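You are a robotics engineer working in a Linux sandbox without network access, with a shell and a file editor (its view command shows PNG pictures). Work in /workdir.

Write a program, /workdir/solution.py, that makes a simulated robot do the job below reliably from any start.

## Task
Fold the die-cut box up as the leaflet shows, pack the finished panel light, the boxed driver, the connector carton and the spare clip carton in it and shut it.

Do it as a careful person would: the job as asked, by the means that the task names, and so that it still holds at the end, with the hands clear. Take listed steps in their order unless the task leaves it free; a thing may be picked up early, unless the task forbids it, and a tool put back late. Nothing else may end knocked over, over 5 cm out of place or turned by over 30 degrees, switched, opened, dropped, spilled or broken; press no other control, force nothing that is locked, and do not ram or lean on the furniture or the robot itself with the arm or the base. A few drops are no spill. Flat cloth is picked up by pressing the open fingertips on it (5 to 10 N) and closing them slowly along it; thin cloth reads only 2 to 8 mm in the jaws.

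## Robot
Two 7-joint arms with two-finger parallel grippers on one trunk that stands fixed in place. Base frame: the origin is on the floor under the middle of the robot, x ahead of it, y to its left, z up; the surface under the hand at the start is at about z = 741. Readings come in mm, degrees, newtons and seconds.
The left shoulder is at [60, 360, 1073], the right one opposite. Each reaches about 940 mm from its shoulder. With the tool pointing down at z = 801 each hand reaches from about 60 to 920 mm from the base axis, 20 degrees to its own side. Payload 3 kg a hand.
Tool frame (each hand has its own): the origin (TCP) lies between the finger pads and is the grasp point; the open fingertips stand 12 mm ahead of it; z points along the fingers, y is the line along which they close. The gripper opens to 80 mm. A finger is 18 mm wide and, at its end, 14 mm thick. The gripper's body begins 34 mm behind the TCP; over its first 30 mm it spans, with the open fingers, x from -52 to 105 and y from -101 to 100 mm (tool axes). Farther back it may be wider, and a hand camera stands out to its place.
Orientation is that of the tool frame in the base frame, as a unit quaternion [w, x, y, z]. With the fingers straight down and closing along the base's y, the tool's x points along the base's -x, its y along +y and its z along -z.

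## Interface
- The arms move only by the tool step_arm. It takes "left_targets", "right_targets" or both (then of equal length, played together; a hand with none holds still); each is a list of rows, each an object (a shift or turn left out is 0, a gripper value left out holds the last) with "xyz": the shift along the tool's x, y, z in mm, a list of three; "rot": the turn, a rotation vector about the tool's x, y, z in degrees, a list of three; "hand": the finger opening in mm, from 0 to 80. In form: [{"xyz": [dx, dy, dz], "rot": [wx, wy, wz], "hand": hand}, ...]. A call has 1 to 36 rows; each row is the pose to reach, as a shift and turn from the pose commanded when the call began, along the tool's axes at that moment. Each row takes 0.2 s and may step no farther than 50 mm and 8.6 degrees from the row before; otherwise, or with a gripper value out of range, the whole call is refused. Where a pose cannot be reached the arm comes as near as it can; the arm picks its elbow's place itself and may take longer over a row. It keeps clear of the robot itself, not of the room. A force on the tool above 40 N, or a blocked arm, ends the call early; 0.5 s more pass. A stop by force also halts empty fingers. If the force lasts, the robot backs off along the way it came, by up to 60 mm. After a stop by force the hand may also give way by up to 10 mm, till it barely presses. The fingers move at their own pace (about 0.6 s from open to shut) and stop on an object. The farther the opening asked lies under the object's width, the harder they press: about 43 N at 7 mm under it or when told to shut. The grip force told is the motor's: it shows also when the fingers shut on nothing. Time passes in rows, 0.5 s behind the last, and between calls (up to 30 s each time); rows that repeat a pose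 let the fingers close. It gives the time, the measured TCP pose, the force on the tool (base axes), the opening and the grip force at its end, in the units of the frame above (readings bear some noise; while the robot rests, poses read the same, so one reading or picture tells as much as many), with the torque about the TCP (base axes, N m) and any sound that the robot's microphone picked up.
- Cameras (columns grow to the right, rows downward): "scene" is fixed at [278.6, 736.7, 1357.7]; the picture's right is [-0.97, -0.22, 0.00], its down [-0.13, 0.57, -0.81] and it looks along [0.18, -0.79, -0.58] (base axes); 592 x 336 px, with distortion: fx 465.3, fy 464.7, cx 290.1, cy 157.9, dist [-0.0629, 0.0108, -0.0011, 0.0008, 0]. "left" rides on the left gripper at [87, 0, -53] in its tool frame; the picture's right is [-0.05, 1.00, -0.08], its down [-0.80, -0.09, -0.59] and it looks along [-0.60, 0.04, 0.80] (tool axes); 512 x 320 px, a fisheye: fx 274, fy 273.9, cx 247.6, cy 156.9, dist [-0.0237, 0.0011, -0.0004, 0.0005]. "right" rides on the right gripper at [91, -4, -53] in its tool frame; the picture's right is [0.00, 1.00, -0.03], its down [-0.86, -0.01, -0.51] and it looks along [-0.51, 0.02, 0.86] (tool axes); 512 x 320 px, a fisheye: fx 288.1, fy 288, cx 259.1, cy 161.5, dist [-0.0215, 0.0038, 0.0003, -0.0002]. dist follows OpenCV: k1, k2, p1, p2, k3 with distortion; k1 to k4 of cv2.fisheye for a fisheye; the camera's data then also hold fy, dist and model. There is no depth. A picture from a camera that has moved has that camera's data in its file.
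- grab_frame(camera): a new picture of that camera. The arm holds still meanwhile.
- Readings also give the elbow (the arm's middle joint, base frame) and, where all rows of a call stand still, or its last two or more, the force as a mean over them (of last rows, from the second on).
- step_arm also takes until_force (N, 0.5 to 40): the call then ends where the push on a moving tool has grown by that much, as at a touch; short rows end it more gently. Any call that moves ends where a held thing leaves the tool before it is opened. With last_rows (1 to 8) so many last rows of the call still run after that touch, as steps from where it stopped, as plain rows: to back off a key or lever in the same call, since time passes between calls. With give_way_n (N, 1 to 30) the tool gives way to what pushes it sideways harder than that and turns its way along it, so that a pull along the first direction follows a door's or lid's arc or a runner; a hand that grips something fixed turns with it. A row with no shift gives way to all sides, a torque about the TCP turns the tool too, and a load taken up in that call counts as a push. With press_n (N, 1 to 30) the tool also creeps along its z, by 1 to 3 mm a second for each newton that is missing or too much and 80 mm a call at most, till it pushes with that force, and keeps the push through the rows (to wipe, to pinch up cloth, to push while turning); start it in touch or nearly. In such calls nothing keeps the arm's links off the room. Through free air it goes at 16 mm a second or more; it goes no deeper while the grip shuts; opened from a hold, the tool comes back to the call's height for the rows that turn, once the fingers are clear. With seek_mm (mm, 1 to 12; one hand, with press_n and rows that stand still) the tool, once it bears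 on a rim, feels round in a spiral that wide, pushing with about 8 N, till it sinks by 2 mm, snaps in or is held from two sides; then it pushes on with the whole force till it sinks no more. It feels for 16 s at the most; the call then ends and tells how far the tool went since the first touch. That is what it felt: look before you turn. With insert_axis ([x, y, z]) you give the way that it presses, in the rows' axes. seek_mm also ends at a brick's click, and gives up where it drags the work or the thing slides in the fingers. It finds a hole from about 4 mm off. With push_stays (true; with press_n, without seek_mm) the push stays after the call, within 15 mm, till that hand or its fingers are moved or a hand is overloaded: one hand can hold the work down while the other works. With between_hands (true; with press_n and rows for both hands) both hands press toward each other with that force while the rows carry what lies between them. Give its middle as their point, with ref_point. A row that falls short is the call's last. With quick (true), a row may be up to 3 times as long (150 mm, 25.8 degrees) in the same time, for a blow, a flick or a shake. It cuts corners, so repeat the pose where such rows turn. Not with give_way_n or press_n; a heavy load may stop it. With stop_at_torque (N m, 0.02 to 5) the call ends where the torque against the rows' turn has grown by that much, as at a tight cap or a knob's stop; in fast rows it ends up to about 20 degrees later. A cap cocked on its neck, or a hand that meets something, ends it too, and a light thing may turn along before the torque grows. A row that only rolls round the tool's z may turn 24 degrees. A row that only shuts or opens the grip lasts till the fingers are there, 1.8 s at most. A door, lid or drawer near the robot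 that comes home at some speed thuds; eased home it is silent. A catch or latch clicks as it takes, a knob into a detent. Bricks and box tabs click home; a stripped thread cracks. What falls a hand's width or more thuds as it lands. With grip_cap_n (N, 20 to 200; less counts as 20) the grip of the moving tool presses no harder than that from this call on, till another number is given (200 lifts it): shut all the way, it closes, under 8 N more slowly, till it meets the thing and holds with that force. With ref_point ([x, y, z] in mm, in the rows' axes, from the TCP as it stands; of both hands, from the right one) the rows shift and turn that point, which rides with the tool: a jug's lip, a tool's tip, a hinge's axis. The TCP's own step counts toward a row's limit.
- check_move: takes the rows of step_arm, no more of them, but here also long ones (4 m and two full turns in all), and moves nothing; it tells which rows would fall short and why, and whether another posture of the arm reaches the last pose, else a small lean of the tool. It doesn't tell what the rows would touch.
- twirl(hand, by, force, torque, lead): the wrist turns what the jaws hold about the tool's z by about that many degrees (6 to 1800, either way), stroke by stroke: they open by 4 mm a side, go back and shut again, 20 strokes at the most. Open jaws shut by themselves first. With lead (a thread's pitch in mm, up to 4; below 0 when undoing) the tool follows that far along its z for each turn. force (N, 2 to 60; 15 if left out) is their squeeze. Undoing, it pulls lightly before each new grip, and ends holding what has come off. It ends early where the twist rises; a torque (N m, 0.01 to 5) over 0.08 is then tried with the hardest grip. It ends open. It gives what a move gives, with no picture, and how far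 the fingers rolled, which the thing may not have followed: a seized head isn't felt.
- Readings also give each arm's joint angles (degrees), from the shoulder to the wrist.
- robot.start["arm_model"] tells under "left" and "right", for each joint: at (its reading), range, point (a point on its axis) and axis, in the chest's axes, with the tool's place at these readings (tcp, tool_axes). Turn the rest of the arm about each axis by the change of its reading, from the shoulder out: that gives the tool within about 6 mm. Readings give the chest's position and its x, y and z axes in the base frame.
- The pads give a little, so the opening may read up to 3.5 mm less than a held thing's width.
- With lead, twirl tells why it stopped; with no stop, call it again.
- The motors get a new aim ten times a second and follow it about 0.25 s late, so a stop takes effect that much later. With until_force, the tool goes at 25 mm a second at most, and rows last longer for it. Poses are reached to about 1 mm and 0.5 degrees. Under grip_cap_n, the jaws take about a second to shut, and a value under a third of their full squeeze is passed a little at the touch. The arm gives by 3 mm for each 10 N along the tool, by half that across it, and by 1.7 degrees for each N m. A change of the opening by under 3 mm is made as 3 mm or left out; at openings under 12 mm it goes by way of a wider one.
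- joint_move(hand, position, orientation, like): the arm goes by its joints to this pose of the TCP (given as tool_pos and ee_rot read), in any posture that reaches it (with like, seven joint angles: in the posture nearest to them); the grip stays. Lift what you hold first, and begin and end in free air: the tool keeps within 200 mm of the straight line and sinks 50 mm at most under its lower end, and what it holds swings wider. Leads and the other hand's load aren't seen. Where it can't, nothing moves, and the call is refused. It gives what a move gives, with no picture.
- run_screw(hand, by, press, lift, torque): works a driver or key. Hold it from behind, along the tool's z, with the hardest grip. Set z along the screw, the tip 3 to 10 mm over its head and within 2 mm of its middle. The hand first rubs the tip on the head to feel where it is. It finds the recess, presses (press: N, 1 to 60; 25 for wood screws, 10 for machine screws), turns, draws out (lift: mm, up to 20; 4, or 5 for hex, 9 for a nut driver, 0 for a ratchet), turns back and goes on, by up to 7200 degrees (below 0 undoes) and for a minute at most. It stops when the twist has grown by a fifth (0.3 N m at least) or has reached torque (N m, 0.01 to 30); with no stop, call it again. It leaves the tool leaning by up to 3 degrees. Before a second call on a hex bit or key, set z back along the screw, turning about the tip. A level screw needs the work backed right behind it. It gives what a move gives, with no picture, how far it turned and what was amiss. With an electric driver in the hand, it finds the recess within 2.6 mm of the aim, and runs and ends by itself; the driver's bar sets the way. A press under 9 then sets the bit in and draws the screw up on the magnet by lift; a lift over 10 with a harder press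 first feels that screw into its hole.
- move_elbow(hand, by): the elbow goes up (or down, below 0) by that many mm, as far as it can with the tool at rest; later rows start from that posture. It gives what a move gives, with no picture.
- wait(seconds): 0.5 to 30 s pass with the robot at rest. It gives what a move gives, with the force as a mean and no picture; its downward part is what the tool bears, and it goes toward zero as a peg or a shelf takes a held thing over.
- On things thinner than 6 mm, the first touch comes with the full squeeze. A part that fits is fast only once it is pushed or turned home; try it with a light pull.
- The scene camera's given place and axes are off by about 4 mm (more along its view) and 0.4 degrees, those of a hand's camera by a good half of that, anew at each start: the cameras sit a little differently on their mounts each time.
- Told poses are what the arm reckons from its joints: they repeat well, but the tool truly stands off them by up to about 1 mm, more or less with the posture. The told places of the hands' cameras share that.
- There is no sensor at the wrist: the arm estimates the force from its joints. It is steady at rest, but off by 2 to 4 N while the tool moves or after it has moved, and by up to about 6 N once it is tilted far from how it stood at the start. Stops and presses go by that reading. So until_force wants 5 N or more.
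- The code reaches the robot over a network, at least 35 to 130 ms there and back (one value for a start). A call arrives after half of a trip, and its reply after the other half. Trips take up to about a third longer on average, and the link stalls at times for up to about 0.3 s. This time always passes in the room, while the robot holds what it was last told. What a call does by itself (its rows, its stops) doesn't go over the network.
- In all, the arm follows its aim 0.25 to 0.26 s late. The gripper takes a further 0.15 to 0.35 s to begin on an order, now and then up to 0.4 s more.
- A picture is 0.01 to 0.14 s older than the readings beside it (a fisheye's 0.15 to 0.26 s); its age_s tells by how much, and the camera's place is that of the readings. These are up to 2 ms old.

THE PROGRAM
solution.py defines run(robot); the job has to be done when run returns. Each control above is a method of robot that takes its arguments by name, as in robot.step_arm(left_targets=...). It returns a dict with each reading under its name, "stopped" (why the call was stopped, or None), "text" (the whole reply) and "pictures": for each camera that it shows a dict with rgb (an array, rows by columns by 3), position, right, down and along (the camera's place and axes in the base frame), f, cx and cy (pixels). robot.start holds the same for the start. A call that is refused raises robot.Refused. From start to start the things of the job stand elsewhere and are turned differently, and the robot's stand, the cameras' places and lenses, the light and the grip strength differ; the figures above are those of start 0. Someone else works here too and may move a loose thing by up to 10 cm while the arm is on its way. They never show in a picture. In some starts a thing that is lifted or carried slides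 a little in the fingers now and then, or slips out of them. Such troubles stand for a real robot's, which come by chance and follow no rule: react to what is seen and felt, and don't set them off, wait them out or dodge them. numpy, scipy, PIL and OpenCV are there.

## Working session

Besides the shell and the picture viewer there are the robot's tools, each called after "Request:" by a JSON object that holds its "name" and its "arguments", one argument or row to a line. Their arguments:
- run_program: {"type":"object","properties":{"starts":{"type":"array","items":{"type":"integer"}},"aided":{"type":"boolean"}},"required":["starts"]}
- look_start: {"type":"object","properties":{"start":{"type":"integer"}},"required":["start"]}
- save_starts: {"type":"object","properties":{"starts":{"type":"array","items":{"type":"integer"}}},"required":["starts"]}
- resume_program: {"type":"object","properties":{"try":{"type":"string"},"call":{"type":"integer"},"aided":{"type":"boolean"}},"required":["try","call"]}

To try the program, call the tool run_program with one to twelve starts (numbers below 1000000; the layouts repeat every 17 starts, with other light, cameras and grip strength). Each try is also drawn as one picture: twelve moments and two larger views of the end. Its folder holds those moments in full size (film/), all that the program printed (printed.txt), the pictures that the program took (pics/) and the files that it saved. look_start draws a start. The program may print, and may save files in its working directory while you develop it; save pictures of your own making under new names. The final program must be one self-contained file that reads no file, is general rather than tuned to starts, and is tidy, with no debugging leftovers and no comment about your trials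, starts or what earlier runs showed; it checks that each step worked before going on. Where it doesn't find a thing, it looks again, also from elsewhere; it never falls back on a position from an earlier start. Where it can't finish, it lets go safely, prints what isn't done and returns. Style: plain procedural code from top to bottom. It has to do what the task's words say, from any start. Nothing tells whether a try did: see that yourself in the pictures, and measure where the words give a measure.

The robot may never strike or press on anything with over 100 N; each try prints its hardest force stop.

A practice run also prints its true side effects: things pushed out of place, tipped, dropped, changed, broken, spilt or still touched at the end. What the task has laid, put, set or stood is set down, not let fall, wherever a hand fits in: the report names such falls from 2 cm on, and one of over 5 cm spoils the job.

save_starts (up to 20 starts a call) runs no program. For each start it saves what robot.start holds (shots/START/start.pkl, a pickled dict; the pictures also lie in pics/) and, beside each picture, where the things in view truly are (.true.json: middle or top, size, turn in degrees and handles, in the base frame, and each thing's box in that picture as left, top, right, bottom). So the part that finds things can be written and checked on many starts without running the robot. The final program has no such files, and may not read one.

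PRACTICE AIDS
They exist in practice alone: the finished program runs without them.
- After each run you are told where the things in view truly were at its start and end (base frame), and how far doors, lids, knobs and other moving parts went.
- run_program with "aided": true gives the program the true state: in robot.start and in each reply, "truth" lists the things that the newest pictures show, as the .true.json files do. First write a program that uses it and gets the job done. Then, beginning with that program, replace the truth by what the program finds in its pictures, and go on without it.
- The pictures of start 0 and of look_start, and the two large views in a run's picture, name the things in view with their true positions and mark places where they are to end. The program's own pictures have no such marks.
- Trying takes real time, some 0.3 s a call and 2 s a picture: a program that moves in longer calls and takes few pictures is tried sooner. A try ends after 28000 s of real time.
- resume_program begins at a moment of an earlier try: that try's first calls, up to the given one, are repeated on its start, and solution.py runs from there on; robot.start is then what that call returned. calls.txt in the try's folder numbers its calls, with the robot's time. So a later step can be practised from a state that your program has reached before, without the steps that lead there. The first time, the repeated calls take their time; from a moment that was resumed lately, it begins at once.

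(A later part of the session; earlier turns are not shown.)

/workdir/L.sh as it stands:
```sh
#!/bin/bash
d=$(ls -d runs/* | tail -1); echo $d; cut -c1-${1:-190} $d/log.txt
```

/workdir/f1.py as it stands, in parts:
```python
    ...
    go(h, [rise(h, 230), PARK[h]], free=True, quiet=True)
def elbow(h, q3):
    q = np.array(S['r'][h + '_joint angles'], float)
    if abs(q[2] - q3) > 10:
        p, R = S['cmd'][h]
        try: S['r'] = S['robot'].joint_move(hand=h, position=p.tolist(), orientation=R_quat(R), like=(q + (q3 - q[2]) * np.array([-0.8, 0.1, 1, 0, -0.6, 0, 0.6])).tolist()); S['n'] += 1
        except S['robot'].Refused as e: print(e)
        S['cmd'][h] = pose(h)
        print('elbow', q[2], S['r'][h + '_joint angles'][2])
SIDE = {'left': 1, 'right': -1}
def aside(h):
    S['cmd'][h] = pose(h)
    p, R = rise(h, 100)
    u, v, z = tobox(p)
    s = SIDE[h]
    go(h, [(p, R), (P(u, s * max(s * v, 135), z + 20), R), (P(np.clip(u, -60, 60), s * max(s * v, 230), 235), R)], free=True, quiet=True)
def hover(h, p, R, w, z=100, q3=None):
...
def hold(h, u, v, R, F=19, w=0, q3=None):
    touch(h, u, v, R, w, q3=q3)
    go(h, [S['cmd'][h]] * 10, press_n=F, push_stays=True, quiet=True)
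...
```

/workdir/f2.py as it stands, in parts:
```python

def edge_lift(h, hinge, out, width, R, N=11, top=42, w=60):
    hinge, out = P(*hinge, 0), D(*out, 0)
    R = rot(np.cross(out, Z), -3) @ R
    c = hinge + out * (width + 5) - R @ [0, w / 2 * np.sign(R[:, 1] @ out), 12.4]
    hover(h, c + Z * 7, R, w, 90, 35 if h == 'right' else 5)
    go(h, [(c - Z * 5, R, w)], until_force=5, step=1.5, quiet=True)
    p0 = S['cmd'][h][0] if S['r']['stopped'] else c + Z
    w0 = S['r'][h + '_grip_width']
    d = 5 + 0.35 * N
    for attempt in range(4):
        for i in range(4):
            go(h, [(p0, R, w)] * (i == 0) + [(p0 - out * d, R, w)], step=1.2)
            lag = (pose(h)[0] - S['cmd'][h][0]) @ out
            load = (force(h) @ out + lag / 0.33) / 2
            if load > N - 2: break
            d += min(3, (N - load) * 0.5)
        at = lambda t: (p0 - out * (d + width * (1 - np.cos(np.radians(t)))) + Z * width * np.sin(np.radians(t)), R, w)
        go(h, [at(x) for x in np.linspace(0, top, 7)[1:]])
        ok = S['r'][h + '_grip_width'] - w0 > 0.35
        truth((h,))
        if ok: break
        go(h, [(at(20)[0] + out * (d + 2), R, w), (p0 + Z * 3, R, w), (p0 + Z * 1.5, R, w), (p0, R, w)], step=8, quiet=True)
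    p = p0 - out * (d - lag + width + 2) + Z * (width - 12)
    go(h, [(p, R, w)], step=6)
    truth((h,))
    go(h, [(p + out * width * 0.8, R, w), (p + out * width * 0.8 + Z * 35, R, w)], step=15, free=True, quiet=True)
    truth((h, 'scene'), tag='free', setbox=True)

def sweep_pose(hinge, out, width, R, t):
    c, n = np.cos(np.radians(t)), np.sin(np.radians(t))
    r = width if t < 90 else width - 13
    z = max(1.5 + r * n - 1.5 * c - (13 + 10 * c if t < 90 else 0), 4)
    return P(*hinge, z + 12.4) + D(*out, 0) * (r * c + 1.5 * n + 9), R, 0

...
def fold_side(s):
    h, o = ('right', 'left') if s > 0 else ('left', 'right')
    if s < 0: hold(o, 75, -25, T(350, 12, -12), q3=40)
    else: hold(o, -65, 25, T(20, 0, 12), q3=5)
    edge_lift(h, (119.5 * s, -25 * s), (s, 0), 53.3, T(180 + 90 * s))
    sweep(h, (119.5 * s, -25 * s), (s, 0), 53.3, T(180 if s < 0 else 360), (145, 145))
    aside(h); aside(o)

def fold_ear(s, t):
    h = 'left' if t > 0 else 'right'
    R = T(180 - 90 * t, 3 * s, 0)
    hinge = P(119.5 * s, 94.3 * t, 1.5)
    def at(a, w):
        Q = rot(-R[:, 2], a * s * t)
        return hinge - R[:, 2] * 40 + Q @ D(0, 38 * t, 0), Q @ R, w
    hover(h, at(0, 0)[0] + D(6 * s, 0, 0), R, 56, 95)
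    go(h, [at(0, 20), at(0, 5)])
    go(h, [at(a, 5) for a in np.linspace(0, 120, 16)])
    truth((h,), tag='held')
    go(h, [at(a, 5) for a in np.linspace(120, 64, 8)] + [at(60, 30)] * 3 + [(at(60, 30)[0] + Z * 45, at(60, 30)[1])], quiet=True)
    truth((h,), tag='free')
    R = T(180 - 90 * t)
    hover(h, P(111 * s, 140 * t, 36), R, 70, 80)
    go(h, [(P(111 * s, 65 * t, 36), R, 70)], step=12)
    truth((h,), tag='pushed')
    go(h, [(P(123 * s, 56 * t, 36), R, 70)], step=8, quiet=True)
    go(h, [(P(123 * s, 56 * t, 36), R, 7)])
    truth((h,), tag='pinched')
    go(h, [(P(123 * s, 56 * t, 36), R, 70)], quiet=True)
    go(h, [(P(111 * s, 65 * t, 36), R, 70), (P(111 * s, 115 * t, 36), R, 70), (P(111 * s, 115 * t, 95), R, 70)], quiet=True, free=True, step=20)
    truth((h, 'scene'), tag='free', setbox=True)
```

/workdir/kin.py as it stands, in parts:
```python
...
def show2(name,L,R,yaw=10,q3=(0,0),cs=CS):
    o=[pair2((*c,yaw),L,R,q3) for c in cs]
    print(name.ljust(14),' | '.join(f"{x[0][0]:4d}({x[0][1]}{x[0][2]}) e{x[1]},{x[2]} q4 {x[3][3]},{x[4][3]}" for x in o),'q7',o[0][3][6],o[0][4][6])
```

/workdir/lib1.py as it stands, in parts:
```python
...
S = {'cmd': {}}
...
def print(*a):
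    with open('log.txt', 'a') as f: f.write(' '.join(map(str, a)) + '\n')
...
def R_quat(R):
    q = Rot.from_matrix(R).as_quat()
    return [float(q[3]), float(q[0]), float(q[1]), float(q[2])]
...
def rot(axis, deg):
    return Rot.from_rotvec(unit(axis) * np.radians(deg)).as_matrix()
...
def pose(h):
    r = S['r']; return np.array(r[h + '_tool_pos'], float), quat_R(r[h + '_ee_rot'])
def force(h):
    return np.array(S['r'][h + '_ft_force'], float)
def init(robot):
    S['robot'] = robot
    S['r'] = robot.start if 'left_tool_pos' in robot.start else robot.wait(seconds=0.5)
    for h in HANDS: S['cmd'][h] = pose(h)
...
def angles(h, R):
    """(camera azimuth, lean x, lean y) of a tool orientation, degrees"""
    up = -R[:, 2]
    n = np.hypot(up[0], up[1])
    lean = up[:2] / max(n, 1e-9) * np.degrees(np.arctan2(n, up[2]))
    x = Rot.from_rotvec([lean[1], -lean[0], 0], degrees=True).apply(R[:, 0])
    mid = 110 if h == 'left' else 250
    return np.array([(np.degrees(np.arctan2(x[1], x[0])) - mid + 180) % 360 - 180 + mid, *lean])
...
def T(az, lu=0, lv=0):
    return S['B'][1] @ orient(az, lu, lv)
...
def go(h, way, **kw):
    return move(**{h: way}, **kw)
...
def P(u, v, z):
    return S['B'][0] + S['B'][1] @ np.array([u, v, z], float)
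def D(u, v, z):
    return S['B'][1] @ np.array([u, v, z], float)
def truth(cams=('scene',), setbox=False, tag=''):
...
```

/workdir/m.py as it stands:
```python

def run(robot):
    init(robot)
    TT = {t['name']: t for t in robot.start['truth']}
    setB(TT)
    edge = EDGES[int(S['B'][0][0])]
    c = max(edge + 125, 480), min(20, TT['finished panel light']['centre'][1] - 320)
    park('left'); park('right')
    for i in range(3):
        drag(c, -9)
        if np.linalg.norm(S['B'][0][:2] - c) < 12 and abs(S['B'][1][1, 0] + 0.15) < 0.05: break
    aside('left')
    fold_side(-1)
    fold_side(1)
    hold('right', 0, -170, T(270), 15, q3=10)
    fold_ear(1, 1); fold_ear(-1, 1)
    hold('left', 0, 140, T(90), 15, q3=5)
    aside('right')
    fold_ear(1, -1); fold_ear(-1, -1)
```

```bash
cd /workdir
python3 - <<'E'
s=open('f1.py').read()
a=s.index('def elbow');b=s.index('SIDE =')
s=s[:a]+'''def elbow(h, q3):
    q = S['r'][h + '_joint angles']
    if abs(q[2] - q3) > 12:
        p, R = S['cmd'][h]
        s = SIDE[h]
        q1 = np.degrees(np.arctan2(360 - s * p[1], p[0] - 60)) - 0.75 * q3
        like = [q1, abs(q[1]), q3, q[3], -0.8 * q3, q[5], s * (angles(h, R)[0] - 180) + q1 + 1.3 * q3]
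        try: S['r'] = S['robot'].joint_move(hand=h, position=p.tolist(), orientation=R_quat(R), like=[float(a) for a in like]); S['n'] += 1
        except S['robot'].Refused as e: print(e)
        S['cmd'][h] = pose(h)
        print('elbow', h, q[2], S['r'][h + '_joint angles'][2])
'''+s[b:]
s=s.replace("""    go(h, [(p, R), (P(u, s * max(s * v, 135), z + 20), R), (P(np.clip(u, -60, 60), s * max(s * v, 230), 235), R)], free=True, quiet=True)""","""    go(h, [(p, R), (P(u, s * max(s * v, 135), z + 20), R)], free=True, quiet=True)
    elbow(h, 0)
    go(h, [(P(np.clip(u, 0, 60), s * max(s * v, 230), 235), R)], free=True, quiet=True)""")
open('f1.py','w').write(s)
s=open('f2.py').read()
a=s.index("    hover(h, P(111 * s, 140");b=s.index("    truth((h, 'scene'), tag='free', setbox=True)",a)
s=s[:a]+'''    hover(h, P(118 * s, 135 * t, 36), R, 56, 85)
    go(h, [(P(118 * s, 70 * t, 36), R, 56)], step=12, quiet=True)
    go(h, [(P(122 * s, 68 * t, 36), R, 30), (P(122 * s, 68 * t, 36), R, 8)])
    truth((h,), tag='pinched')
    go(h, [(P(120 * s, 70 * t, 36), R, 30), (P(120 * s, 70 * t, 36), R, 50), (P(119 * s, 115 * t, 36), R, 56), (P(119 * s, 115 * t, 95), R, 56)], quiet=True, free=True, step=20)
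'''+s[b:]
s=s.replace("q3=40","q3=30").replace("35 if h == 'right' else 5","30 if h == 'right' else 5")
s=s.replace("""    p = p0 - out * (d - lag + width + 2) + Z * (width - 12)
    go(h, [(p, R, w)], step=6)
    truth((h,))
    go(h, [(p + out * width * 0.8, R, w), (p + out * width * 0.8 + Z * 35, R, w)], step=15, free=True, quiet=True)
""","""    def on(t, g):
        return p0 - out * (d - lag + 2 + width * (1 - np.cos(np.radians(t))) - (w - g) / 2) + Z * (width * np.sin(np.radians(t)) - 12 * (t - top) / (90 - top)), R, g
    go(h, [on(t, g) for t, g in zip(np.linspace(top, 90, 11), [60, 54, 48, 42, 36, 30, 24, 24, 24, 24, 24])])
    truth((h,))
    go(h, [on(t, 24) for t in (80, 70, 60, 50, 42)] + [(on(42, 24)[0] + Z * 35, R)], step=15, free=True, quiet=True)
""")
s+='''
def fold_front():
    h = 'left'
    hold('right', 0, -50, T(270, 0, -12), q3=15)
    edge_lift(h, (0, 97.5), (0, 1), 111.5, T(180), N=8)
    roll_over()

def roll_over():
    h = 'left'
    def finger(v, z, w, lean, back):
        R = T(180, 0, lean)
        return P(0, v, z) - R @ [0, -w / 2 - back, 12.4], R, w
    def at(a):
        f = np.radians(a)
        d, n = np.array([-np.sin(f), np.cos(f)]), np.array([np.cos(f), np.sin(f)])
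        q = np.array([97.5 - 7 * np.sin(f / 2), 54.5 + 7 * np.cos(f / 2)]) + 37 * d + 1.5 * n
        lean = np.interp(a, [100, 170], [15, 0])
        w = (np.array([99, 54.5]) - q) @ [np.cos(np.radians(lean)), -np.sin(np.radians(lean))] + np.interp(a, [100, 130], [5, 1])
        return finger(*q, 48 if a < 100 else w, lean, np.interp(a, [50, 85], [14, 0]))
    p, R, w = finger(186, 58, 0, 0, 14)
    hover(h, p, R, w, 115)
    go(h, [finger(150, 80, 20, 6, 14), finger(120, 92, 48, 12, 14), at(0)], step=12)
    truth((h, 'right'))
    for a0, a1 in ((0, 45), (45, 90), (90, 120), (120, 150), (150, 170)):
        go(h, [at(a) for a in np.linspace(a0, a1, 7)[1:]])
        truth((h, 'right'))
    p, R = P(0, 94, 30), T(180)
    go(h, [(p, R, 12), (p, R, 7)])
    truth((h, 'right'))
    go(h, [(p, R, 40), (p + Z * 70, R, 40)], free=True)
    truth((h, 'right'), setbox=True)
'''
open('f2.py','w').write(s)
s=open('m.py').read()
s=s.replace("- 320","- 345")+"    aside('left'); aside('right')\n    fold_front()\n"
open('m.py','w').write(s)
E
cat lib1.py f1.py f2.py m.py > solution.py
cat > t1.py <<'E'
from kin import *
cs=[(480,30),(490,-100),(610,10),(565,-150)]
for q3 in ((0,0),(5,15),(20,25)):
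  H=((0,-50,17),270,(0,-12))
  show2('T0',((0,184,15),180,(0,3),60),H,-9,q3,cs)
  show2('T90',((0,86,113),180,(0,3),24),H,-9,q3,cs)
  show2('phi0',((0,139,100),180,(0,15),48),H,-9,q3,cs)
  show2('phi90',((0,82,67),180,(0,15),48),H,-9,q3,cs)
  show2('phi135',((0,82,41),180,(0,8),32),H,-9,q3,cs)
  show2('end',((0,94,30),180,(0,0),32),H,-9,q3,cs)
  show2('up',((0,94,100),180,(0,0),32),H,-9,q3,cs)
E
python3 t1.py
```

```text
T0               40(55) e0,0 q4 140,130 |   37(55) e0,0 q4 128,139 |   55(55) e0,0 q4 113,111 |   46(55) e0,0 q4 108,131 q7 -2 -79
T90              11(55) e0,0 q4 139,130 |   -2(85) e0,0 q4 122,139 |   20(55) e0,0 q4 112,111 |   -2(55) e0,0 q4 100,131 q7 15 -79
phi0             61(55) e0,0 q4 141,130 |   31(85) e0,0 q4 129,139 |   72(55) e0,0 q4 115,111 |   39(85) e0,0 q4 110,131 q7 -18 -79
phi90             1(55) e0,0 q4 137,130 |  -25(55) e0,0 q4 123,139 |   10(55) e0,0 q4 112,111 |  -14(55) e0,0 q4 103,131 q7 -17 -79
phi135          -36(55) e0,0 q4 137,130 |  -33(55) e0,0 q4 121,139 |  -21(55) e0,0 q4 111,111 |  -26(55) e0,0 q4 100,131 q7 -3 -79
end             -24(55) e0,0 q4 136,130 |  -17(55) e0,0 q4 120,139 |  -22(55) e0,0 q4 110,111 |  -20(55) e0,0 q4 98,131 q7 20 -79
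up                7(55) e0,0 q4 138,130 |    3(55) e0,0 q4 122,139 |   10(55) e0,0 q4 112,111 |    0(55) e0,0 q4 100,131 q7 20 -79
T0               92(88) e0,0 q4 140,133 |   65(55) e0,0 q4 128,142 |   92(88) e0,0 q4 113,112 |   76(55) e0,0 q4 108,133 q7 5 -51
T90              21(87) e0,0 q4 139,133 |   21(87) e0,0 q4 122,142 |   21(87) e0,0 q4 112,112 |   21(87) e0,0 q4 100,133 q7 17 -51
phi0             86(87) e0,0 q4 141,133 |   55(55) e0,0 q4 129,142 |   86(87) e0,0 q4 115,112 |   71(55) e0,0 q4 110,133 q7 -17 -51
phi90            21(88) e0,0 q4 137,133 |   -6(55) e0,0 q4 123,142 |   22(88) e0,0 q4 112,112 |   12(55) e0,0 q4 103,133 q7 -15 -51
phi135           -3(88) e0,0 q4 137,133 |  -16(55) e0,0 q4 121,142 |   -2(88) e0,0 q4 111,112 |   -3(55) e0,0 q4 100,133 q7 2 -51
end              -1(88) e0,0 q4 136,133 |   -3(55) e0,0 q4 120,142 |   -1(88) e0,0 q4 110,112 |   -1(88) e0,0 q4 98,133 q7 25 -51
up               21(87) e0,0 q4 138,133 |   18(55) e0,0 q4 122,142 |   21(87) e0,0 q4 112,112 |   21(87) e0,0 q4 100,133 q7 22 -51
T0               92(88) e0,0 q4 139,131 |   92(88) e0,0 q4 127,143 |   92(88) e0,0 q4 113,112 |   92(88) e0,0 q4 108,133 q7 27 -23
T90              21(87) e0,0 q4 139,131 |   21(87) e0,0 q4 122,143 |   21(87) e0,0 q4 112,112 |   21(87) e0,0 q4 100,133 q7 22 -23
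phi0             86(87) e0,0 q4 142,131 |   86(87) e0,0 q4 130,143 |   86(87) e0,0 q4 116,112 |   86(87) e0,0 q4 111,133 q7 -11 -23
phi90            22(88) e0,0 q4 139,131 |   22(88) e0,0 q4 124,143 |   22(88) e0,0 q4 113,112 |   22(88) e0,0 q4 104,133 q7 -5 -23
phi135           -2(88) e0,0 q4 138,131 |   -2(88) e0,0 q4 121,143 |   -2(88) e0,0 q4 111,112 |   -2(88) e0,0 q4 100,133 q7 19 -23
end              -1(88) e0,0 q4 135,131 |   -1(88) e0,0 q4 119,143 |   -1(88) e0,0 q4 109,112 |   -1(88) e0,0 q4 97,133 q7 40 -23
up               21(87) e0,0 q4 138,131 |   21(87) e0,0 q4 121,143 |   21(87) e0,0 q4 111,112 |   22(87) e0,0 q4 99,133 q7 28 -23
```

```bash
cd /workdir && python3 - <<'E'
s=open('f2.py').read()
s=s.replace("T(270, 0, -12), q3=15","T(270, 0, -12), q3=30").replace("R, N=11, top=42, w=60)","R, q3, N=11, top=42, w=60)").replace("90, 30 if h == 'right' else 5)","90, q3)").replace("T(180 + 90 * s))","T(180 + 90 * s), 30 if s > 0 else 5)").replace("T(180), N=8","T(180), 20, N=8")
s=s.replace("""        truth((h, 'right'))
    p, R = P(0, 94""","""        truth((h, 'right'))
        if a1 == 90: aside('right')
    p, R = P(0, 94""")
open('f2.py','w').write(s)
s=open('f1.py').read()
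s=s.replace("""    go(h, [(p, R), (P(u, s * max(s * v, 135), z + 20), R)]""","""    go(h, [(p + D(0, 15 * s, 0), R), (P(u, s * max(s * v, 135), z + 20), R)]""")
open('f1.py','w').write(s)
E
cat lib1.py f1.py f2.py m.py > solution.py
```

```text
(no output)
```

Request:
{"name": "run_program", "arguments": {
  "starts": [12],
  "aided": true
}}

```text
start 12: the program ran to its end; ended at 342 s after 217 calls; force stops 0; side effects: none; picture: runs/031_start12/film.png
truly, at the start (base frame, mm): die-cut box middle [546.0, 13.0, 733.0], turned 170.0 degrees; finished panel light middle [522.0, 382.0, 820.0], turned 4.0 degrees; die-cut box inside top [545.0, 11.0, 734.0], turned 170.0 degrees; boxed driver middle [453.0, -428.0, 742.0], turned -17.0 degrees; connector carton middle [631.0, -510.0, 741.0], turned -179.0 degrees; spare clip carton middle [709.0, -329.0, 741.0], turned -95.0 degrees; die-cut box right side middle [402.0, 37.0, 733.0], turned to 0.0 degrees (shut 90.0, open 0.0); die-cut box right front ear middle [423.0, 159.0, 733.0], turned to 0.0 degrees (shut 90.0, open 0.0); die-cut box front wall middle [567.0, 135.0, 733.0], turned to -0.0 degrees (shut 90.0, open 0.0); die-cut box wall top middle [572.0, 165.0, 733.0], turned to -0.0 degrees (shut 90.0, open 0.0); die-cut box inner wall middle [577.0, 194.0, 733.0], turned to -0.0 degrees (shut 90.0, open 0.0); die-cut box right back ear middle [381.0, -85.0, 733.0], turned to 0.0 degrees (shut 90.0, open 0.0); die-cut box back wall middle [525.0, -110.0, 733.0], turned to -0.0 degrees (shut 90.0, open 0.0); die-cut box lid middle [505.0, -227.0, 733.0], turned to 0.0 degrees (shut 90.0, open 0.0); die-cut box lid flap middle [486.0, -340.0, 733.0], turned to 0.0 degrees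 (shut 90.0, open 0.0); spring clip middle [450.0, 371.0, 819.0], turned to -0.0 degrees (shut 0.0, open 140.0)
truly, at the end (base frame, mm): die-cut box middle [494.0, 21.0, 733.0], turned 170.0 degrees; finished panel light middle [522.0, 382.0, 820.0], turned 4.0 degrees; die-cut box inside top [494.0, 19.0, 734.0], turned 170.0 degrees; boxed driver middle [453.0, -428.0, 742.0], turned -17.0 degrees; connector carton middle [631.0, -510.0, 741.0], turned -179.0 degrees; spare clip carton middle [709.0, -329.0, 741.0], turned -95.0 degrees; die-cut box front wall middle [517.0, 143.0, 733.0], turned to 0.1 degrees (shut 90.0, open 0.0); die-cut box wall top middle [522.0, 173.0, 733.0], turned to -0.2 degrees (shut 90.0, open 0.0); die-cut box left front ear middle [608.0, 96.0, 766.0], turned to 90.6 degrees (shut 90.0, open 0.0); die-cut box right front ear middle [414.0, 131.0, 766.0], turned to 90.4 degrees (shut 90.0, open 0.0); die-cut box inner wall middle [527.0, 202.0, 733.0], turned to 0.0 degrees (shut 90.0, open 0.0); die-cut box left side middle [619.0, -2.0, 758.0], turned to 74.0 degrees (shut 90.0, open 0.0); die-cut box right side middle [369.0, 44.0, 758.0], turned to 74.2 degrees (shut 90.0, open 0.0); die-cut box right back ear middle [380.0, -54.0, 766.0], turned to 90.3 degrees (shut 90.0, open 0.0); die-cut box left back ear middle [574.0, -90.0, 766.0], turned to 88.9 degrees (shut 90.0, open 0.0); die-cut box lid middle [450.0, -218.0, 733.0], turned to -0.0 degrees (shut 90.0, open 0.0)
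truly, parts that move: die-cut box right side turns from 90 (shut) to 0 (open) degrees: 0 at the start, 0 to 140.6 on the way, 74.2 at the end; die-cut box right front ear turns from 90 (shut) to 0 (open) degrees: 0 at the start, -10.4 to 172 on the way, 90.4 at the end; die-cut box front wall turns from 90 (shut) to 0 (open) degrees: -0 at the start, -0 to 0.4 on the way, 0.1 at the end; die-cut box wall top turns from 90 (shut) to 0 (open) degrees: -0 at the start, -0.3 to 0.2 on the way, -0.2 at the end; die-cut box inner wall turns from 90 (shut) to 0 (open) degrees: -0 at the start, -0 to -0 on the way, 0 at the end; die-cut box right back ear turns from 90 (shut) to 0 (open) degrees: 0 at the start, -10.4 to 172 on the way, 90.3 at the end; die-cut box back wall turns from 90 (shut) to 0 (open) degrees: -0 at the start, -0.2 to -0 on the way, 0 at the end; die-cut box lid turns from 90 (shut) to 0 (open) degrees: 0 at the start, 0 to 0.1 on the way, -0 at the end
```

```bash
cd /workdir && ./L.sh 140 | grep -E 'free|TEXT|elbow|STOP|pinched' | head -40; ./L.sh 140 | tail -n 32
```

```text
#34 TRUTH free rSi=44 [([495.0, 20.0, 733.0], 170.0, 0)]
#44 TRUTH free rSi=75 [([495.0, 21.0, 733.0], 170.0, 0)]
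elbow left -17.8 -1.4
elbow right 46.5 15.2
elbow right 4.1 27.3
#77 TRUTH free lSi=44 rSi=75 [([488.0, 18.0, 733.0], 168.0, 0)]
#87 TRUTH free lSi=74 rSi=75 [([488.0, 18.0, 733.0], 168.0, 0)]
elbow right 44.5 3.7
#102 TRUTH free lFrEa=60 lSi=74 [([488.0, 19.0, 733.0], 168.0, 0)]
#106 TRUTH pinched lFrEa=172 lSi=83 [([489.0, 19.0, 733.0], 168.0, 0)]
#109 TRUTH free lFrEa=91 lSi=72 [([489.0, 19.0, 733.0], 168.0, 0)]
#115 TRUTH free rFrEa=59 rSi=75 [([489.0, 19.0, 733.0], 168.0, 0)]
#119 TRUTH pinched rFrEa=172 rSi=83 [([489.0, 19.0, 733.0], 168.0, 0)]
#122 TRUTH free rFrEa=90 rSi=74 [([489.0, 19.0, 733.0], 168.0, 0)]
#134 TRUTH free lBaEa=58 lFrEa=91 lSi=74 rFrEa=90 [([489.0, 19.0, 733.0], 168.0, 0)]
#138 TRUTH pinched lBaEa=172 lFrEa=91 lSi=91 rFrEa=90 rSi=74 [([494.0, 19.0, 733.0], 170.0, 0)]
#141 TRUTH free lBaEa=89 lFrEa=91 lSi=74 rFrEa=90 rSi=74 [([494.0, 19.0, 733.0], 170.0, 0)]
#147 TRUTH free lFrEa=91 lSi=74 rBaEa=58 rFrEa=90 rSi=75 [([494.0, 19.0, 733.0], 170.0, 0)]
#151 TRUTH pinched lFrEa=91 lSi=74 rBaEa=172 rFrEa=90 rSi=83 [([494.0, 19.0, 733.0], 169.0, 0)]
#154 TRUTH free lFrEa=91 lSi=74 rBaEa=90 rFrEa=90 rSi=74 [([494.0, 19.0, 733.0], 169.0, 0)]
elbow right 22.3 4.8
elbow right -2.8 29.8
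elbow left -3.5 19.1
#189 TRUTH free lBaEa=89 lFrEa=91 lSi=74 rBaEa=90 rFrEa=90 rSi=74 [([495.0, 21.0, 733.0], 170.0, 0)]
elbow right 42.2 19.4
#169 287s l [0.5, 179.7, 15.0] e [0.6, 2.8, -0.1] 0.3 F [2, 8, 0] w 61.7 3 q 3 31 12 134 -14 14 17 
#170 289s l [-0.5, 148.2, 89.1] e [-0.5, -0.0, -0.6] 0.2 F [0, 0, 0] w 60.4 0 q 2 20 18 137 -9 23 16 
#171 TRUTH  lBaEa=89 lFrEa=91 lSi=74 rBaEa=90 rFrEa=90 rSi=74 [([494.0, 21.0, 733.0], 170.0, 0)]
#173 295s l [0.8, 179.9, 15.1] e [0.8, 3.0, 0.0] 0.3 F [2, 6, 0] w 61.7 4 q 4 31 12 134 -13 14 16 
#174 296s l [-0.3, 148.3, 88.9] e [-0.3, 0.0, -0.8] 0.3 F [-1, -1, -2] w 60.4 0 q 2 20 18 137 -8 23 16 
#175 TRUTH  lBaEa=89 lFrEa=91 lSi=74 rBaEa=90 rFrEa=90 rSi=74 [([494.0, 21.0, 733.0], 170.0, 0)]
#177 302s l [0.8, 180.4, 15.0] e [0.8, 3.5, -0.1] 0.3 F [2, 7, -1] w 61.4 3 q 4 31 11 134 -13 14 16 
#178 304s l [-0.2, 147.7, 89.4] e [-0.1, -0.6, -0.3] 0.3 F [-1, 0, -1] w 60.4 0 q 3 20 17 137 -8 23 16 
#179 TRUTH  lBaEa=89 lFrEa=91 lSi=74 rBaEa=90 rFrEa=90 rSi=74 [([494.0, 21.0, 733.0], 170.0, 0)]
#181 309s l [0.5, 180.3, 15.0] e [0.5, 3.4, -0.1] 0.3 F [-1, 6, 1] w 61.7 4 q 4 31 11 134 -12 14 15 
#182 311s l [-0.5, 148.2, 89.9] e [-0.5, -0.0, 0.2] 0.3 F [1, 0, -1] w 60.4 0 q 3 20 17 137 -7 23 15 
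#183 TRUTH  lBaEa=89 lFrEa=91 lSi=74 rBaEa=90 rFrEa=90 rSi=74 [([494.0, 21.0, 733.0], 170.0, 0)]
#185 318s l [-0.2, 84.6, 113.7] e [-0.1, -0.2, -0.9] 0.1 F [0, 1, -1] w 24.4 0 q 7 18 20 134 -8 27 23 
#186 TRUTH  lBaEa=89 lFrEa=91 lSi=74 rBaEa=90 rFrEa=90 rSi=74 [([495.0, 21.0, 733.0], 170.0, 0)]
#189 TRUTH free lBaEa=89 lFrEa=91 lSi=74 rBaEa=90 rFrEa=90 rSi=74 [([495.0, 21.0, 733.0], 170.0, 0)]
#191 324s l [-0.1, 139.6, 101.0] e [-0.1, 0.7, 0.4] 0.3 F [0, -1, -1] w 47.9 0 q -12 20 32 138 9 22 -1 
#193 TRUTH  lBaEa=89 lFrEa=91 lSi=74 rBaEa=90 rFrEa=90 rSi=74 [([495.0, 21.0, 733.0], 170.0, 0)]
#194 326s l [0.4, 109.7, 89.9] e [0.4, 0.1, -0.4] 0.4 F [-1, 0, 0] w 47.9 0 q -8 23 31 137 8 20 3 
#196 TRUTH  lBaEa=89 lFrEa=91 lSi=74 rBaEa=90 rFrEa=90 rSi=74 [([495.0, 21.0, 733.0], 170.0, 0)]
#197 328s l [-0.3, 81.8, 67.2] e [-0.3, -0.2, 0.5] 0.3 F [0, -1, 0] w 47.9 0 q -2 27 28 135 6 17 7 
#199 TRUTH  lBaEa=89 lFrEa=91 lSi=74 rBaEa=90 rFrEa=90 rSi=74 [([495.0, 21.0, 733.0], 170.0, 0)]
elbow right 42.2 19.4
#203 335s l [0.6, 80.2, 49.6] e [0.6, -0.1, 0.3] 0.1 F [0, -1, 0] w 38.9 0 q 5 28 21 134 1 16 13 
#205 TRUTH  lBaEa=89 lFrEa=91 lSi=74 rBaEa=90 rFrEa=90 rSi=74 [([494.0, 21.0, 733.0], 170.0, 0)]
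#206 337s l [0.2, 85.4, 36.6] e [0.2, 0.2, 0.2] 0.2 F [0, -1, -1] w 25.7 0 q 15 29 12 132 -5 17 20 
#208 TRUTH  lBaEa=89 lFrEa=91 lSi=74 rBaEa=90 rFrEa=90 rSi=74 [([494.0, 21.0, 733.0], 170.0, 0)]
#209 339s l [0.6, 90.8, 31.7] e [0.6, -0.5, 0.4] 0.3 F [-1, -1, -1] w 18.8 0 q 21 29 6 131 -9 18 25 
#211 TRUTH  lBaEa=89 lFrEa=91 lSi=74 rBaEa=90 rFrEa=90 rSi=74 [([494.0, 21.0, 733.0], 170.0, 0)]
#212 340s l [0.3, 94.5, 30.3] e [0.3, 0.5, 0.3] 0.3 F [0, -2, -1] w 7.9 0 q 20 29 6 132 -9 18 25 
#214 TRUTH  lBaEa=89 lFrEa=91 lSi=74 rBaEa=90 rFrEa=90 rSi=74 [([494.0, 21.0, 733.0], 170.0, 0)]
#215 342s l [0.1, 94.5, 100.3] e [0.1, 0.5, 0.3] 0.3 F [0, 0, -1] w 39.9 0 q 18 19 9 134 -6 26 22 
#217 TRUTH  lBaEa=89 lFrEa=91 lSi=74 rBaEa=90 rFrEa=90 rSi=74 [([494.0, 21.0, 733.0], 170.0, 0)]
```

```bash
cd /workdir && cp m.py m_full.py && sed -n 166,172p runs/031_start12/calls.txt; cat > m.py <<'E'

def run(robot):
    init(robot)
    S['B'] = (np.array([494, 21, 731.0]), rot(Z, -10))
    h = 'left'
    p, R = pose(h)
    truth((h,))
    for dv, dz in ((0, 0), (-2, 0), (-2, 1), (-2, 2), (-2, 3), (-2, 5), (-3, 8), (-4, 12)):
        go(h, [(p + D(0, dv, dz), R)], step=1)
        TT = truth((h,)); print([TT[n]['now'] for n in ('die-cut box front wall', 'die-cut box wall top', 'die-cut box inner wall')])
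E
cat lib1.py f1.py f2.py m.py > solution.py
```

```text
166 282.6 s joint_move
167 283.5 s step_arm
168 285.3 s step_arm
169 287.4 s step_arm
170 289.1 s step_arm
171 289.2 s grab_frame
172 292.5 s step_arm
```

Request:
{"name": "resume_program", "arguments": {
  "try": "runs/031_start12",
  "call": 169,
  "aided": true
}}

```text
start 12: the program ran to its end; ended at 296 s after 17 calls; force stops 0; side effects: pz box is still touched; pz box inner is still touched; picture: runs/032_start12/film.png
truly, at the start (base frame, mm): die-cut box middle [546.0, 13.0, 733.0], turned 170.0 degrees; finished panel light middle [522.0, 382.0, 820.0], turned 4.0 degrees; die-cut box inside top [545.0, 11.0, 734.0], turned 170.0 degrees; boxed driver middle [453.0, -428.0, 742.0], turned -17.0 degrees; connector carton middle [631.0, -510.0, 741.0], turned -179.0 degrees; spare clip carton middle [709.0, -329.0, 741.0], turned -95.0 degrees; die-cut box right side middle [402.0, 37.0, 733.0], turned to 0.0 degrees (shut 90.0, open 0.0); die-cut box right front ear middle [423.0, 159.0, 733.0], turned to 0.0 degrees (shut 90.0, open 0.0); die-cut box front wall middle [567.0, 135.0, 733.0], turned to -0.0 degrees (shut 90.0, open 0.0); die-cut box wall top middle [572.0, 165.0, 733.0], turned to -0.0 degrees (shut 90.0, open 0.0); die-cut box inner wall middle [577.0, 194.0, 733.0], turned to -0.0 degrees (shut 90.0, open 0.0); die-cut box right back ear middle [381.0, -85.0, 733.0], turned to 0.0 degrees (shut 90.0, open 0.0); die-cut box back wall middle [525.0, -110.0, 733.0], turned to -0.0 degrees (shut 90.0, open 0.0); die-cut box lid middle [505.0, -227.0, 733.0], turned to 0.0 degrees (shut 90.0, open 0.0); die-cut box lid flap middle [486.0, -340.0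, 733.0], turned to 0.0 degrees (shut 90.0, open 0.0); spring clip middle [450.0, 371.0, 819.0], turned to -0.0 degrees (shut 0.0, open 140.0)
truly, at the end (base frame, mm): die-cut box middle [494.0, 20.0, 733.0], turned 170.0 degrees; die-cut box inside top [494.0, 19.0, 734.0], turned 170.0 degrees; boxed driver middle [453.0, -428.0, 742.0], turned -17.0 degrees; connector carton middle [631.0, -510.0, 741.0], turned -179.0 degrees; spare clip carton middle [709.0, -329.0, 741.0], turned -95.0 degrees; die-cut box inner wall middle [528.0, 200.0, 741.0], turned to 2.9 degrees (shut 90.0, open 0.0); die-cut box wall top middle [522.0, 172.0, 736.0], turned to 3.2 degrees (shut 90.0, open 0.0); die-cut box front wall middle [517.0, 143.0, 734.0], turned to 3.5 degrees (shut 90.0, open 0.0); die-cut box back wall middle [472.0, -102.0, 733.0], turned to 0.0 degrees (shut 90.0, open 0.0); die-cut box right back ear middle [380.0, -54.0, 766.0], turned to 90.4 degrees (shut 90.0, open 0.0); die-cut box left back ear middle [574.0, -91.0, 766.0], turned to 88.9 degrees (shut 90.0, open 0.0); die-cut box left front ear middle [608.0, 95.0, 766.0], turned to 90.6 degrees (shut 90.0, open 0.0); die-cut box right front ear middle [415.0, 131.0, 766.0], turned to 90.4 degrees (shut 90.0, open 0.0); die-cut box right side middle [370.0, 43.0, 758.0], turned to 74.2 degrees (shut 90.0, open 0.0); die-cut box left side middle [619.0, -3.0, 758.0], turned to 74.0 degrees (shut 90.0, open 0.0); die-cut box lid middle [450.0, -219.0, 733.0], turned to -0.0 degrees (shut 90.0, open 0.0)
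truly, parts that move: die-cut box right side turns from 90 (shut) to 0 (open) degrees: 0 at the start, 0 to 140.6 on the way, 74.2 at the end; die-cut box right front ear turns from 90 (shut) to 0 (open) degrees: 0 at the start, -10.4 to 172 on the way, 90.4 at the end; die-cut box front wall turns from 90 (shut) to 0 (open) degrees: -0 at the start, -0 to 3.5 on the way, 3.5 at the end; die-cut box wall top turns from 90 (shut) to 0 (open) degrees: -0 at the start, -0 to 3.2 on the way, 3.2 at the end; die-cut box inner wall turns from 90 (shut) to 0 (open) degrees: -0 at the start, -0 to 2.9 on the way, 2.9 at the end; die-cut box right back ear turns from 90 (shut) to 0 (open) degrees: 0 at the start, -10.4 to 172 on the way, 90.4 at the end; die-cut box back wall turns from 90 (shut) to 0 (open) degrees: -0 at the start, -0.2 to -0 on the way, 0 at the end; die-cut box lid turns from 90 (shut) to 0 (open) degrees: 0 at the start, 0 to 0.1 on the way, -0 at the end
```

```bash
cd /workdir && ./L.sh 100 | grep -v TRUTH; ls runs/032_start12/pics | head -3
```

```text
runs/032_start12
#2 288s l [3.8, 177.6, 15.1] e [-0.1, -0.0, 0.1] 0.1 F [2, 8, 0] w 61.7 4 q 3 31 12 134 -14 14 17 
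[0.2, 0.2, -0.0]
#4 289s l [3.9, 177.2, 15.0] e [-0.0, 1.6, 0.0] 0.3 F [1, 11, 0] w 62.4 5 q 3 31 12 134 -14 14 17 
[0.1, 0.2, -0.0]
#6 290s l [4.0, 177.3, 15.8] e [0.1, 1.7, -0.2] 0.3 F [1, 12, 0] w 62.4 5 q 3 31 12 134 -14 14 17 
[0.6, 0.2, -0.0]
#8 291s l [4.0, 177.1, 16.7] e [0.1, 1.5, -0.3] 0.2 F [2, 11, -1] w 62.4 5 q 3 31 12 134 -14 15 17 
[1.1, 0.2, -0.0]
#10 292s l [4.2, 177.3, 17.5] e [0.2, 1.7, -0.5] 0.2 F [2, 11, -1] w 62.4 5 q 3 31 12 134 -14 15 17 
[1.5, 0.2, 0.0]
#12 292s l [3.9, 177.2, 19.5] e [-0.0, 1.6, -0.5] 0.2 F [2, 11, -1] w 62.4 5 q 3 30 12 134 -14 15 17
[2.2, 0.5, 0.2]
#14 294s l [4.0, 176.9, 22.1] e [0.1, 2.3, -0.9] 0.3 F [1, 11, -1] w 62.4 6 q 3 30 12 135 -14 15 17 
[2.8, 1.5, 1.1]
#16 296s l [4.0, 176.2, 26.6] e [0.0, 2.6, -0.4] 0.3 F [1, 12, -1] w 62.4 6 q 3 29 12 135 -13 16 17 
[3.5, 3.2, 2.9]
204_left.json
204_left.png
206_left.json
```

```bash
cd /workdir
python3 - <<'E'
s=open('f2.py').read()
a=s.index('def edge_lift');b=s.index('def sweep_pose')
s=s[:a]+'''def edge_lift(h, edge, out, radius, R, q3, path, back, N=12, w=60):
    out = D(*out, 0)
    R = rot(np.cross(out, Z), -3) @ R
    c = P(*edge, 0) + out * 5 - R @ [0, w / 2 * np.sign(R[:, 1] @ out), 12.4]
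    hover(h, c + Z * 7, R, w, 90, q3)
    go(h, [(c - Z * 5, R, w)], until_force=5, step=1.5, quiet=True)
    p0 = S['cmd'][h][0] if S['r']['stopped'] else c + Z
    def load():
        return (force(h) @ out + (pose(h)[0] - S['cmd'][h][0]) @ out / 0.33) / 2
    d = 5 + 0.35 * N
    for attempt in range(4):
        for i in range(4):
            go(h, [(p0, R, w)] * (i == 0) + [(p0 - out * d, R, w)], step=1.2)
            if load() > N - 1.5: break
            d += min(3, (N - load()) * 0.5)
        go(h, [(p0 - out * (d + radius - np.sqrt(radius ** 2 - z ** 2)) + Z * z, R, w) for z in (1.5, 4, 8, 13, 19, 25)])
        ok = load() > 4.5
        truth((h,))
        if ok: break
        go(h, [(p0 + Z * 15, R, w), (p0 + Z * 3, R, w), (p0 + Z * 1.5, R, w), (p0, R, w)], step=8, quiet=True)
    at = lambda x, z, g: (p0 - out * (d - 2 + x - (w - g) / 2) + Z * z, R, g)
    for k in path:
        go(h, [at(*k)], step=7)
        truth((h,))
    go(h, [at(*k) for k in back], step=15, free=True, quiet=True)
    truth((h, 'scene'), tag='free', setbox=True)

'''+s[b:]
s=s.replace("edge_lift(h, (119.5 * s, -25 * s), (s, 0), 53.3, T(180 + 90 * s), 30 if s > 0 else 5)","edge_lift(h, (172.8 * s, -25 * s), (s, 0), 53.3, T(180 + 90 * s), 30 if s > 0 else 5, [(22, 33, 60), (36, 38, 42), (53, 40, 24)], [(15, 36, 24), (15, 75, 24)])")
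s=s.replace("edge_lift(h, (0, 97.5), (0, 1), 111.5, T(180), 20, N=8)","edge_lift(h, (0, 209), (0, 1), 80, T(180), 20, [(12, 37, 60), (28, 50, 60), (56, 56, 60), (86, 66, 50), (112, 70, 40)], [(60, 70, 40), (55, 110, 40)])")
s=s.replace("finger(186, 58, 0, 0, 14)","finger(172, 72, 0, 0, 14)").replace("[finger(150, 80, 20, 6, 14), finger(120, 92, 48, 12, 14), at(0)]","[finger(140, 78, 20, 6, 14), finger(110, 86, 60, 12, 14), at(45)]").replace("((0, 45), (45, 90),","((45, 70), (70, 90),").replace("48 if a < 100 else w","np.interp(a, [95, 125], [60, w])").replace("hover(h, p, R, w, 115)","hover(h, p, R, w, 125)")
open('f2.py','w').write(s)
E
cat > m.py <<'E'

def run(robot):
    init(robot)
    S['B'] = (np.array([494, 21, 731.0]), rot(Z, -10))
    truth(('scene',), setbox=True)
    fold_front()
E
cat lib1.py f1.py f2.py m.py > solution.py; sed -n 153,162p runs/031_start12/calls.txt
```

```text
153 260.2 s grab_frame
154 260.3 s grab_frame
155 261.8 s step_arm
156 263.1 s step_arm
157 264.1 s step_arm
158 265.4 s joint_move
159 267.1 s step_arm
160 269.8 s step_arm
161 271.7 s joint_move
162 272.6 s step_arm
```

Request:
{"name": "resume_program", "arguments": {
  "try": "runs/031_start12",
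  "call": 159,
  "aided": true
}}

```text
start 12: the program ran to its end; ended at 320 s after 55 calls; force stops 0; side effects: none; picture: runs/033_start12/film.png
truly, at the start (base frame, mm): die-cut box middle [546.0, 13.0, 733.0], turned 170.0 degrees; finished panel light middle [522.0, 382.0, 820.0], turned 4.0 degrees; die-cut box inside top [545.0, 11.0, 734.0], turned 170.0 degrees; boxed driver middle [453.0, -428.0, 742.0], turned -17.0 degrees; connector carton middle [631.0, -510.0, 741.0], turned -179.0 degrees; spare clip carton middle [709.0, -329.0, 741.0], turned -95.0 degrees; die-cut box right side middle [402.0, 37.0, 733.0], turned to 0.0 degrees (shut 90.0, open 0.0); die-cut box right front ear middle [423.0, 159.0, 733.0], turned to 0.0 degrees (shut 90.0, open 0.0); die-cut box front wall middle [567.0, 135.0, 733.0], turned to -0.0 degrees (shut 90.0, open 0.0); die-cut box wall top middle [572.0, 165.0, 733.0], turned to -0.0 degrees (shut 90.0, open 0.0); die-cut box inner wall middle [577.0, 194.0, 733.0], turned to -0.0 degrees (shut 90.0, open 0.0); die-cut box right back ear middle [381.0, -85.0, 733.0], turned to 0.0 degrees (shut 90.0, open 0.0); die-cut box back wall middle [525.0, -110.0, 733.0], turned to -0.0 degrees (shut 90.0, open 0.0); die-cut box lid middle [505.0, -227.0, 733.0], turned to 0.0 degrees (shut 90.0, open 0.0); die-cut box lid flap middle [486.0, -340.0, 733.0], turned to 0.0 degrees (shut 90.0, open 0.0); spring clip middle [450.0, 371.0, 819.0], turned to -0.0 degrees (shut 0.0, open 140.0)
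truly, at the end (base frame, mm): die-cut box middle [495.0, 20.0, 733.0], turned 170.0 degrees; finished panel light middle [522.0, 382.0, 820.0], turned 4.0 degrees; die-cut box inside top [494.0, 18.0, 734.0], turned 170.0 degrees; boxed driver middle [453.0, -428.0, 742.0], turned -17.0 degrees; connector carton middle [631.0, -510.0, 741.0], turned -179.0 degrees; spare clip carton middle [709.0, -329.0, 741.0], turned -95.0 degrees; die-cut box front wall middle [517.0, 142.0, 733.0], turned to 0.0 degrees (shut 90.0, open 0.0); die-cut box wall top middle [523.0, 171.0, 735.0], turned to 33.7 degrees (shut 90.0, open 0.0); die-cut box inner wall middle [527.0, 194.0, 752.0], turned to 3.8 degrees (shut 90.0, open 0.0); die-cut box left front ear middle [609.0, 94.0, 766.0], turned to 90.6 degrees (shut 90.0, open 0.0); die-cut box right front ear middle [415.0, 130.0, 766.0], turned to 90.4 degrees (shut 90.0, open 0.0); die-cut box right side middle [370.0, 43.0, 758.0], turned to 74.2 degrees (shut 90.0, open 0.0); die-cut box left side middle [619.0, -3.0, 758.0], turned to 74.0 degrees (shut 90.0, open 0.0); die-cut box right back ear middle [381.0, -55.0, 766.0], turned to 90.3 degrees (shut 90.0, open 0.0); die-cut box left back ear middle [575.0, -91.0, 766.0], turned to 88.9 degrees (shut 90.0, open 0.0); die-cut box lid middle [451.0, -219.0, 733.0], turned to -0.0 degrees (shut 90.0, open 0.0)
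truly, parts that move: die-cut box right side turns from 90 (shut) to 0 (open) degrees: 0 at the start, 0 to 140.6 on the way, 74.2 at the end; die-cut box right front ear turns from 90 (shut) to 0 (open) degrees: 0 at the start, -10.4 to 172 on the way, 90.4 at the end; die-cut box front wall turns from 90 (shut) to 0 (open) degrees: -0 at the start, -0 to 8.7 on the way, 0 at the end; die-cut box wall top turns from 90 (shut) to 0 (open) degrees: -0 at the start, -0 to 72.9 on the way, 33.7 at the end; die-cut box inner wall turns from 90 (shut) to 0 (open) degrees: -0 at the start, -0 to 18.2 on the way, 3.8 at the end; die-cut box right back ear turns from 90 (shut) to 0 (open) degrees: 0 at the start, -10.4 to 172 on the way, 90.3 at the end; die-cut box back wall turns from 90 (shut) to 0 (open) degrees: -0 at the start, -0.2 to -0 on the way, -0 at the end; die-cut box lid turns from 90 (shut) to 0 (open) degrees: 0 at the start, 0 to 0.1 on the way, -0 at the end
```

```bash
cd /workdir && ./L.sh 140
```

```text
runs/033_start12
#1 TRUTH  lBaEa=89 lFrEa=91 rBaEa=90 [([493.0, 20.0, 733.0], 169.0, 0)]
elbow right -2.9 29.3
elbow left -3.3 19.6
#11 288s l [0.4, 178.6, 14.6] e [0.2, 2.9, 0.1] 0.5 F [-1, 8, -1] w 62.0 4 q 3 31 12 134 -14 14 17 
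#12 289s l [0.4, 178.3, 14.5] e [0.2, 4.4, 0.0] 0.6 F [0, 10, -1] w 62.4 5 q 3 31 12 134 -14 14 17 
#13 291s l [0.7, 174.4, 39.7] e [0.5, 4.6, 0.2] 0.6 F [0, 9, 0] w 62.0 5 q 2 27 14 135 -12 17 17 
#14 TRUTH  FrWa=6 InWa=7 WaTo=7 lBaEa=89 lFrEa=91 lSi=74 rBaEa=90 rFrEa=90 rSi=74 [([495.0, 20.0, 733.0], 169.0, 0)]
#15 292s l [0.9, 168.7, 52.9] e [0.7, 4.8, 1.4] 0.7 F [1, 10, 3] w 62.4 6 q 2 25 15 136 -12 19 17 
#16 TRUTH  FrWa=9 InWa=12 WaTo=13 lBaEa=89 lFrEa=91 lSi=74 rBaEa=90 rFrEa=90 rSi=74 [([495.0, 20.0, 733.0], 169.0, 0)]
#17 293s l [0.9, 150.1, 65.4] e [0.6, 2.2, 0.9] 0.6 F [0, 7, 3] w 61.4 3 q 3 23 16 136 -11 20 18 
#18 TRUTH  InWa=18 WaTo=42 lBaEa=89 lFrEa=91 lSi=74 rBaEa=90 rFrEa=90 rSi=74 [([495.0, 20.0, 733.0], 169.0, 0)]
#19 294s l [1.5, 121.3, 72.8] e [1.2, 1.4, 2.3] 0.6 F [-2, 3, 5] w 61.1 2 q 6 23 16 135 -11 22 21 
#20 TRUTH  InWa=18 WaTo=73 lBaEa=89 lFrEa=91 lSi=74 rBaEa=90 rFrEa=90 rSi=74 [([495.0, 20.0, 733.0], 170.0, 0)]
#21 296s l [1.4, 94.9, 81.1] e [1.2, 0.0, 0.6] 0.4 F [-1, 1, -2] w 49.8 0 q 8 23 18 134 -10 23 23 
#22 TRUTH  InWa=4 WaTo=34 lBaEa=89 lFrEa=91 lSi=74 rBaEa=90 rFrEa=90 rSi=74 [([495.0, 20.0, 733.0], 170.0, 0)]
#23 297s l [1.0, 73.5, 84.8] e [0.8, -0.3, 0.3] 0.3 F [0, 0, 0] w 39.9 0 q 10 23 18 132 -10 24 26 
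#24 TRUTH  InWa=4 WaTo=34 lBaEa=89 lFrEa=91 lSi=74 rBaEa=90 rFrEa=90 rSi=74 [([495.0, 20.0, 733.0], 170.0, 0)]
#27 TRUTH free InWa=4 WaTo=34 lBaEa=89 lFrEa=91 lSi=74 rBaEa=90 rFrEa=90 rSi=74 [([495.0, 20.0, 733.0], 170.0, 0)]
#29 303s l [0.4, 115.4, 88.6] e [0.4, -0.0, -0.2] 0.2 F [0, 0, -1] w 60.1 0 q -8 23 31 137 8 20 2 
#31 TRUTH  InWa=4 WaTo=34 lBaEa=89 lFrEa=91 lSi=74 rBaEa=90 rFrEa=90 rSi=74 [([495.0, 20.0, 733.0], 170.0, 0)]
#32 305s l [0.5, 97.6, 77.1] e [0.5, 0.4, 0.1] 0.2 F [0, -1, -1] w 60.1 0 q -5 25 30 136 7 18 5 
#34 TRUTH  InWa=4 WaTo=34 lBaEa=89 lFrEa=91 lSi=74 rBaEa=90 rFrEa=90 rSi=74 [([495.0, 20.0, 733.0], 170.0, 0)]
#35 307s l [0.6, 87.4, 65.8] e [0.6, -0.3, 0.6] 0.2 F [0, -1, 0] w 60.1 0 q -3 27 28 135 6 16 6 
#37 TRUTH  InWa=4 WaTo=34 lBaEa=89 lFrEa=91 lSi=74 rBaEa=90 rFrEa=90 rSi=74 [([495.0, 20.0, 733.0], 170.0, 0)]
elbow right 41.3 19.6
#41 313s l [1.0, 82.3, 48.5] e [1.0, 0.3, -0.5] 0.2 F [0, -1, 0] w 43.2 0 q 5 29 20 134 1 15 12 
#43 TRUTH  InWa=4 WaTo=34 lBaEa=89 lFrEa=91 lSi=74 rBaEa=90 rFrEa=90 rSi=74 [([495.0, 20.0, 733.0], 170.0, 0)]
#44 315s l [0.6, 85.3, 36.9] e [0.6, 0.1, 0.5] 0.2 F [0, -1, 0] w 27.1 0 q 16 29 11 132 -5 17 21 
#46 TRUTH  InWa=4 WaTo=34 lBaEa=89 lFrEa=91 lSi=74 rBaEa=90 rFrEa=90 rSi=74 [([495.0, 20.0, 733.0], 170.0, 0)]
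#47 317s l [0.4, 91.2, 31.9] e [0.4, -0.1, 0.6] 0.4 F [0, 0, 0] w 17.2 0 q 21 29 6 131 -9 19 25 
#49 TRUTH  InWa=4 WaTo=34 lBaEa=89 lFrEa=91 lSi=74 rBaEa=90 rFrEa=90 rSi=74 [([495.0, 20.0, 733.0], 170.0, 0)]
#50 318s l [0.7, 94.0, 30.1] e [0.7, 0.0, 0.1] 0.4 F [0, 0, 0] w 6.3 0 q 21 30 6 131 -9 19 25 
#52 TRUTH  InWa=4 WaTo=34 lBaEa=89 lFrEa=91 lSi=74 rBaEa=90 rFrEa=90 rSi=74 [([495.0, 20.0, 733.0], 170.0, 0)]
#53 320s l [0.5, 93.6, 99.8] e [0.5, -0.4, -0.2] 0.3 F [0, -1, 0] w 40.3 0 q 19 19 9 134 -6 27 23 
#55 TRUTH  InWa=4 WaTo=34 lBaEa=89 lFrEa=91 lSi=74 rBaEa=90 rFrEa=90 rSi=74 [([495.0, 20.0, 733.0], 170.0, 0)]
```

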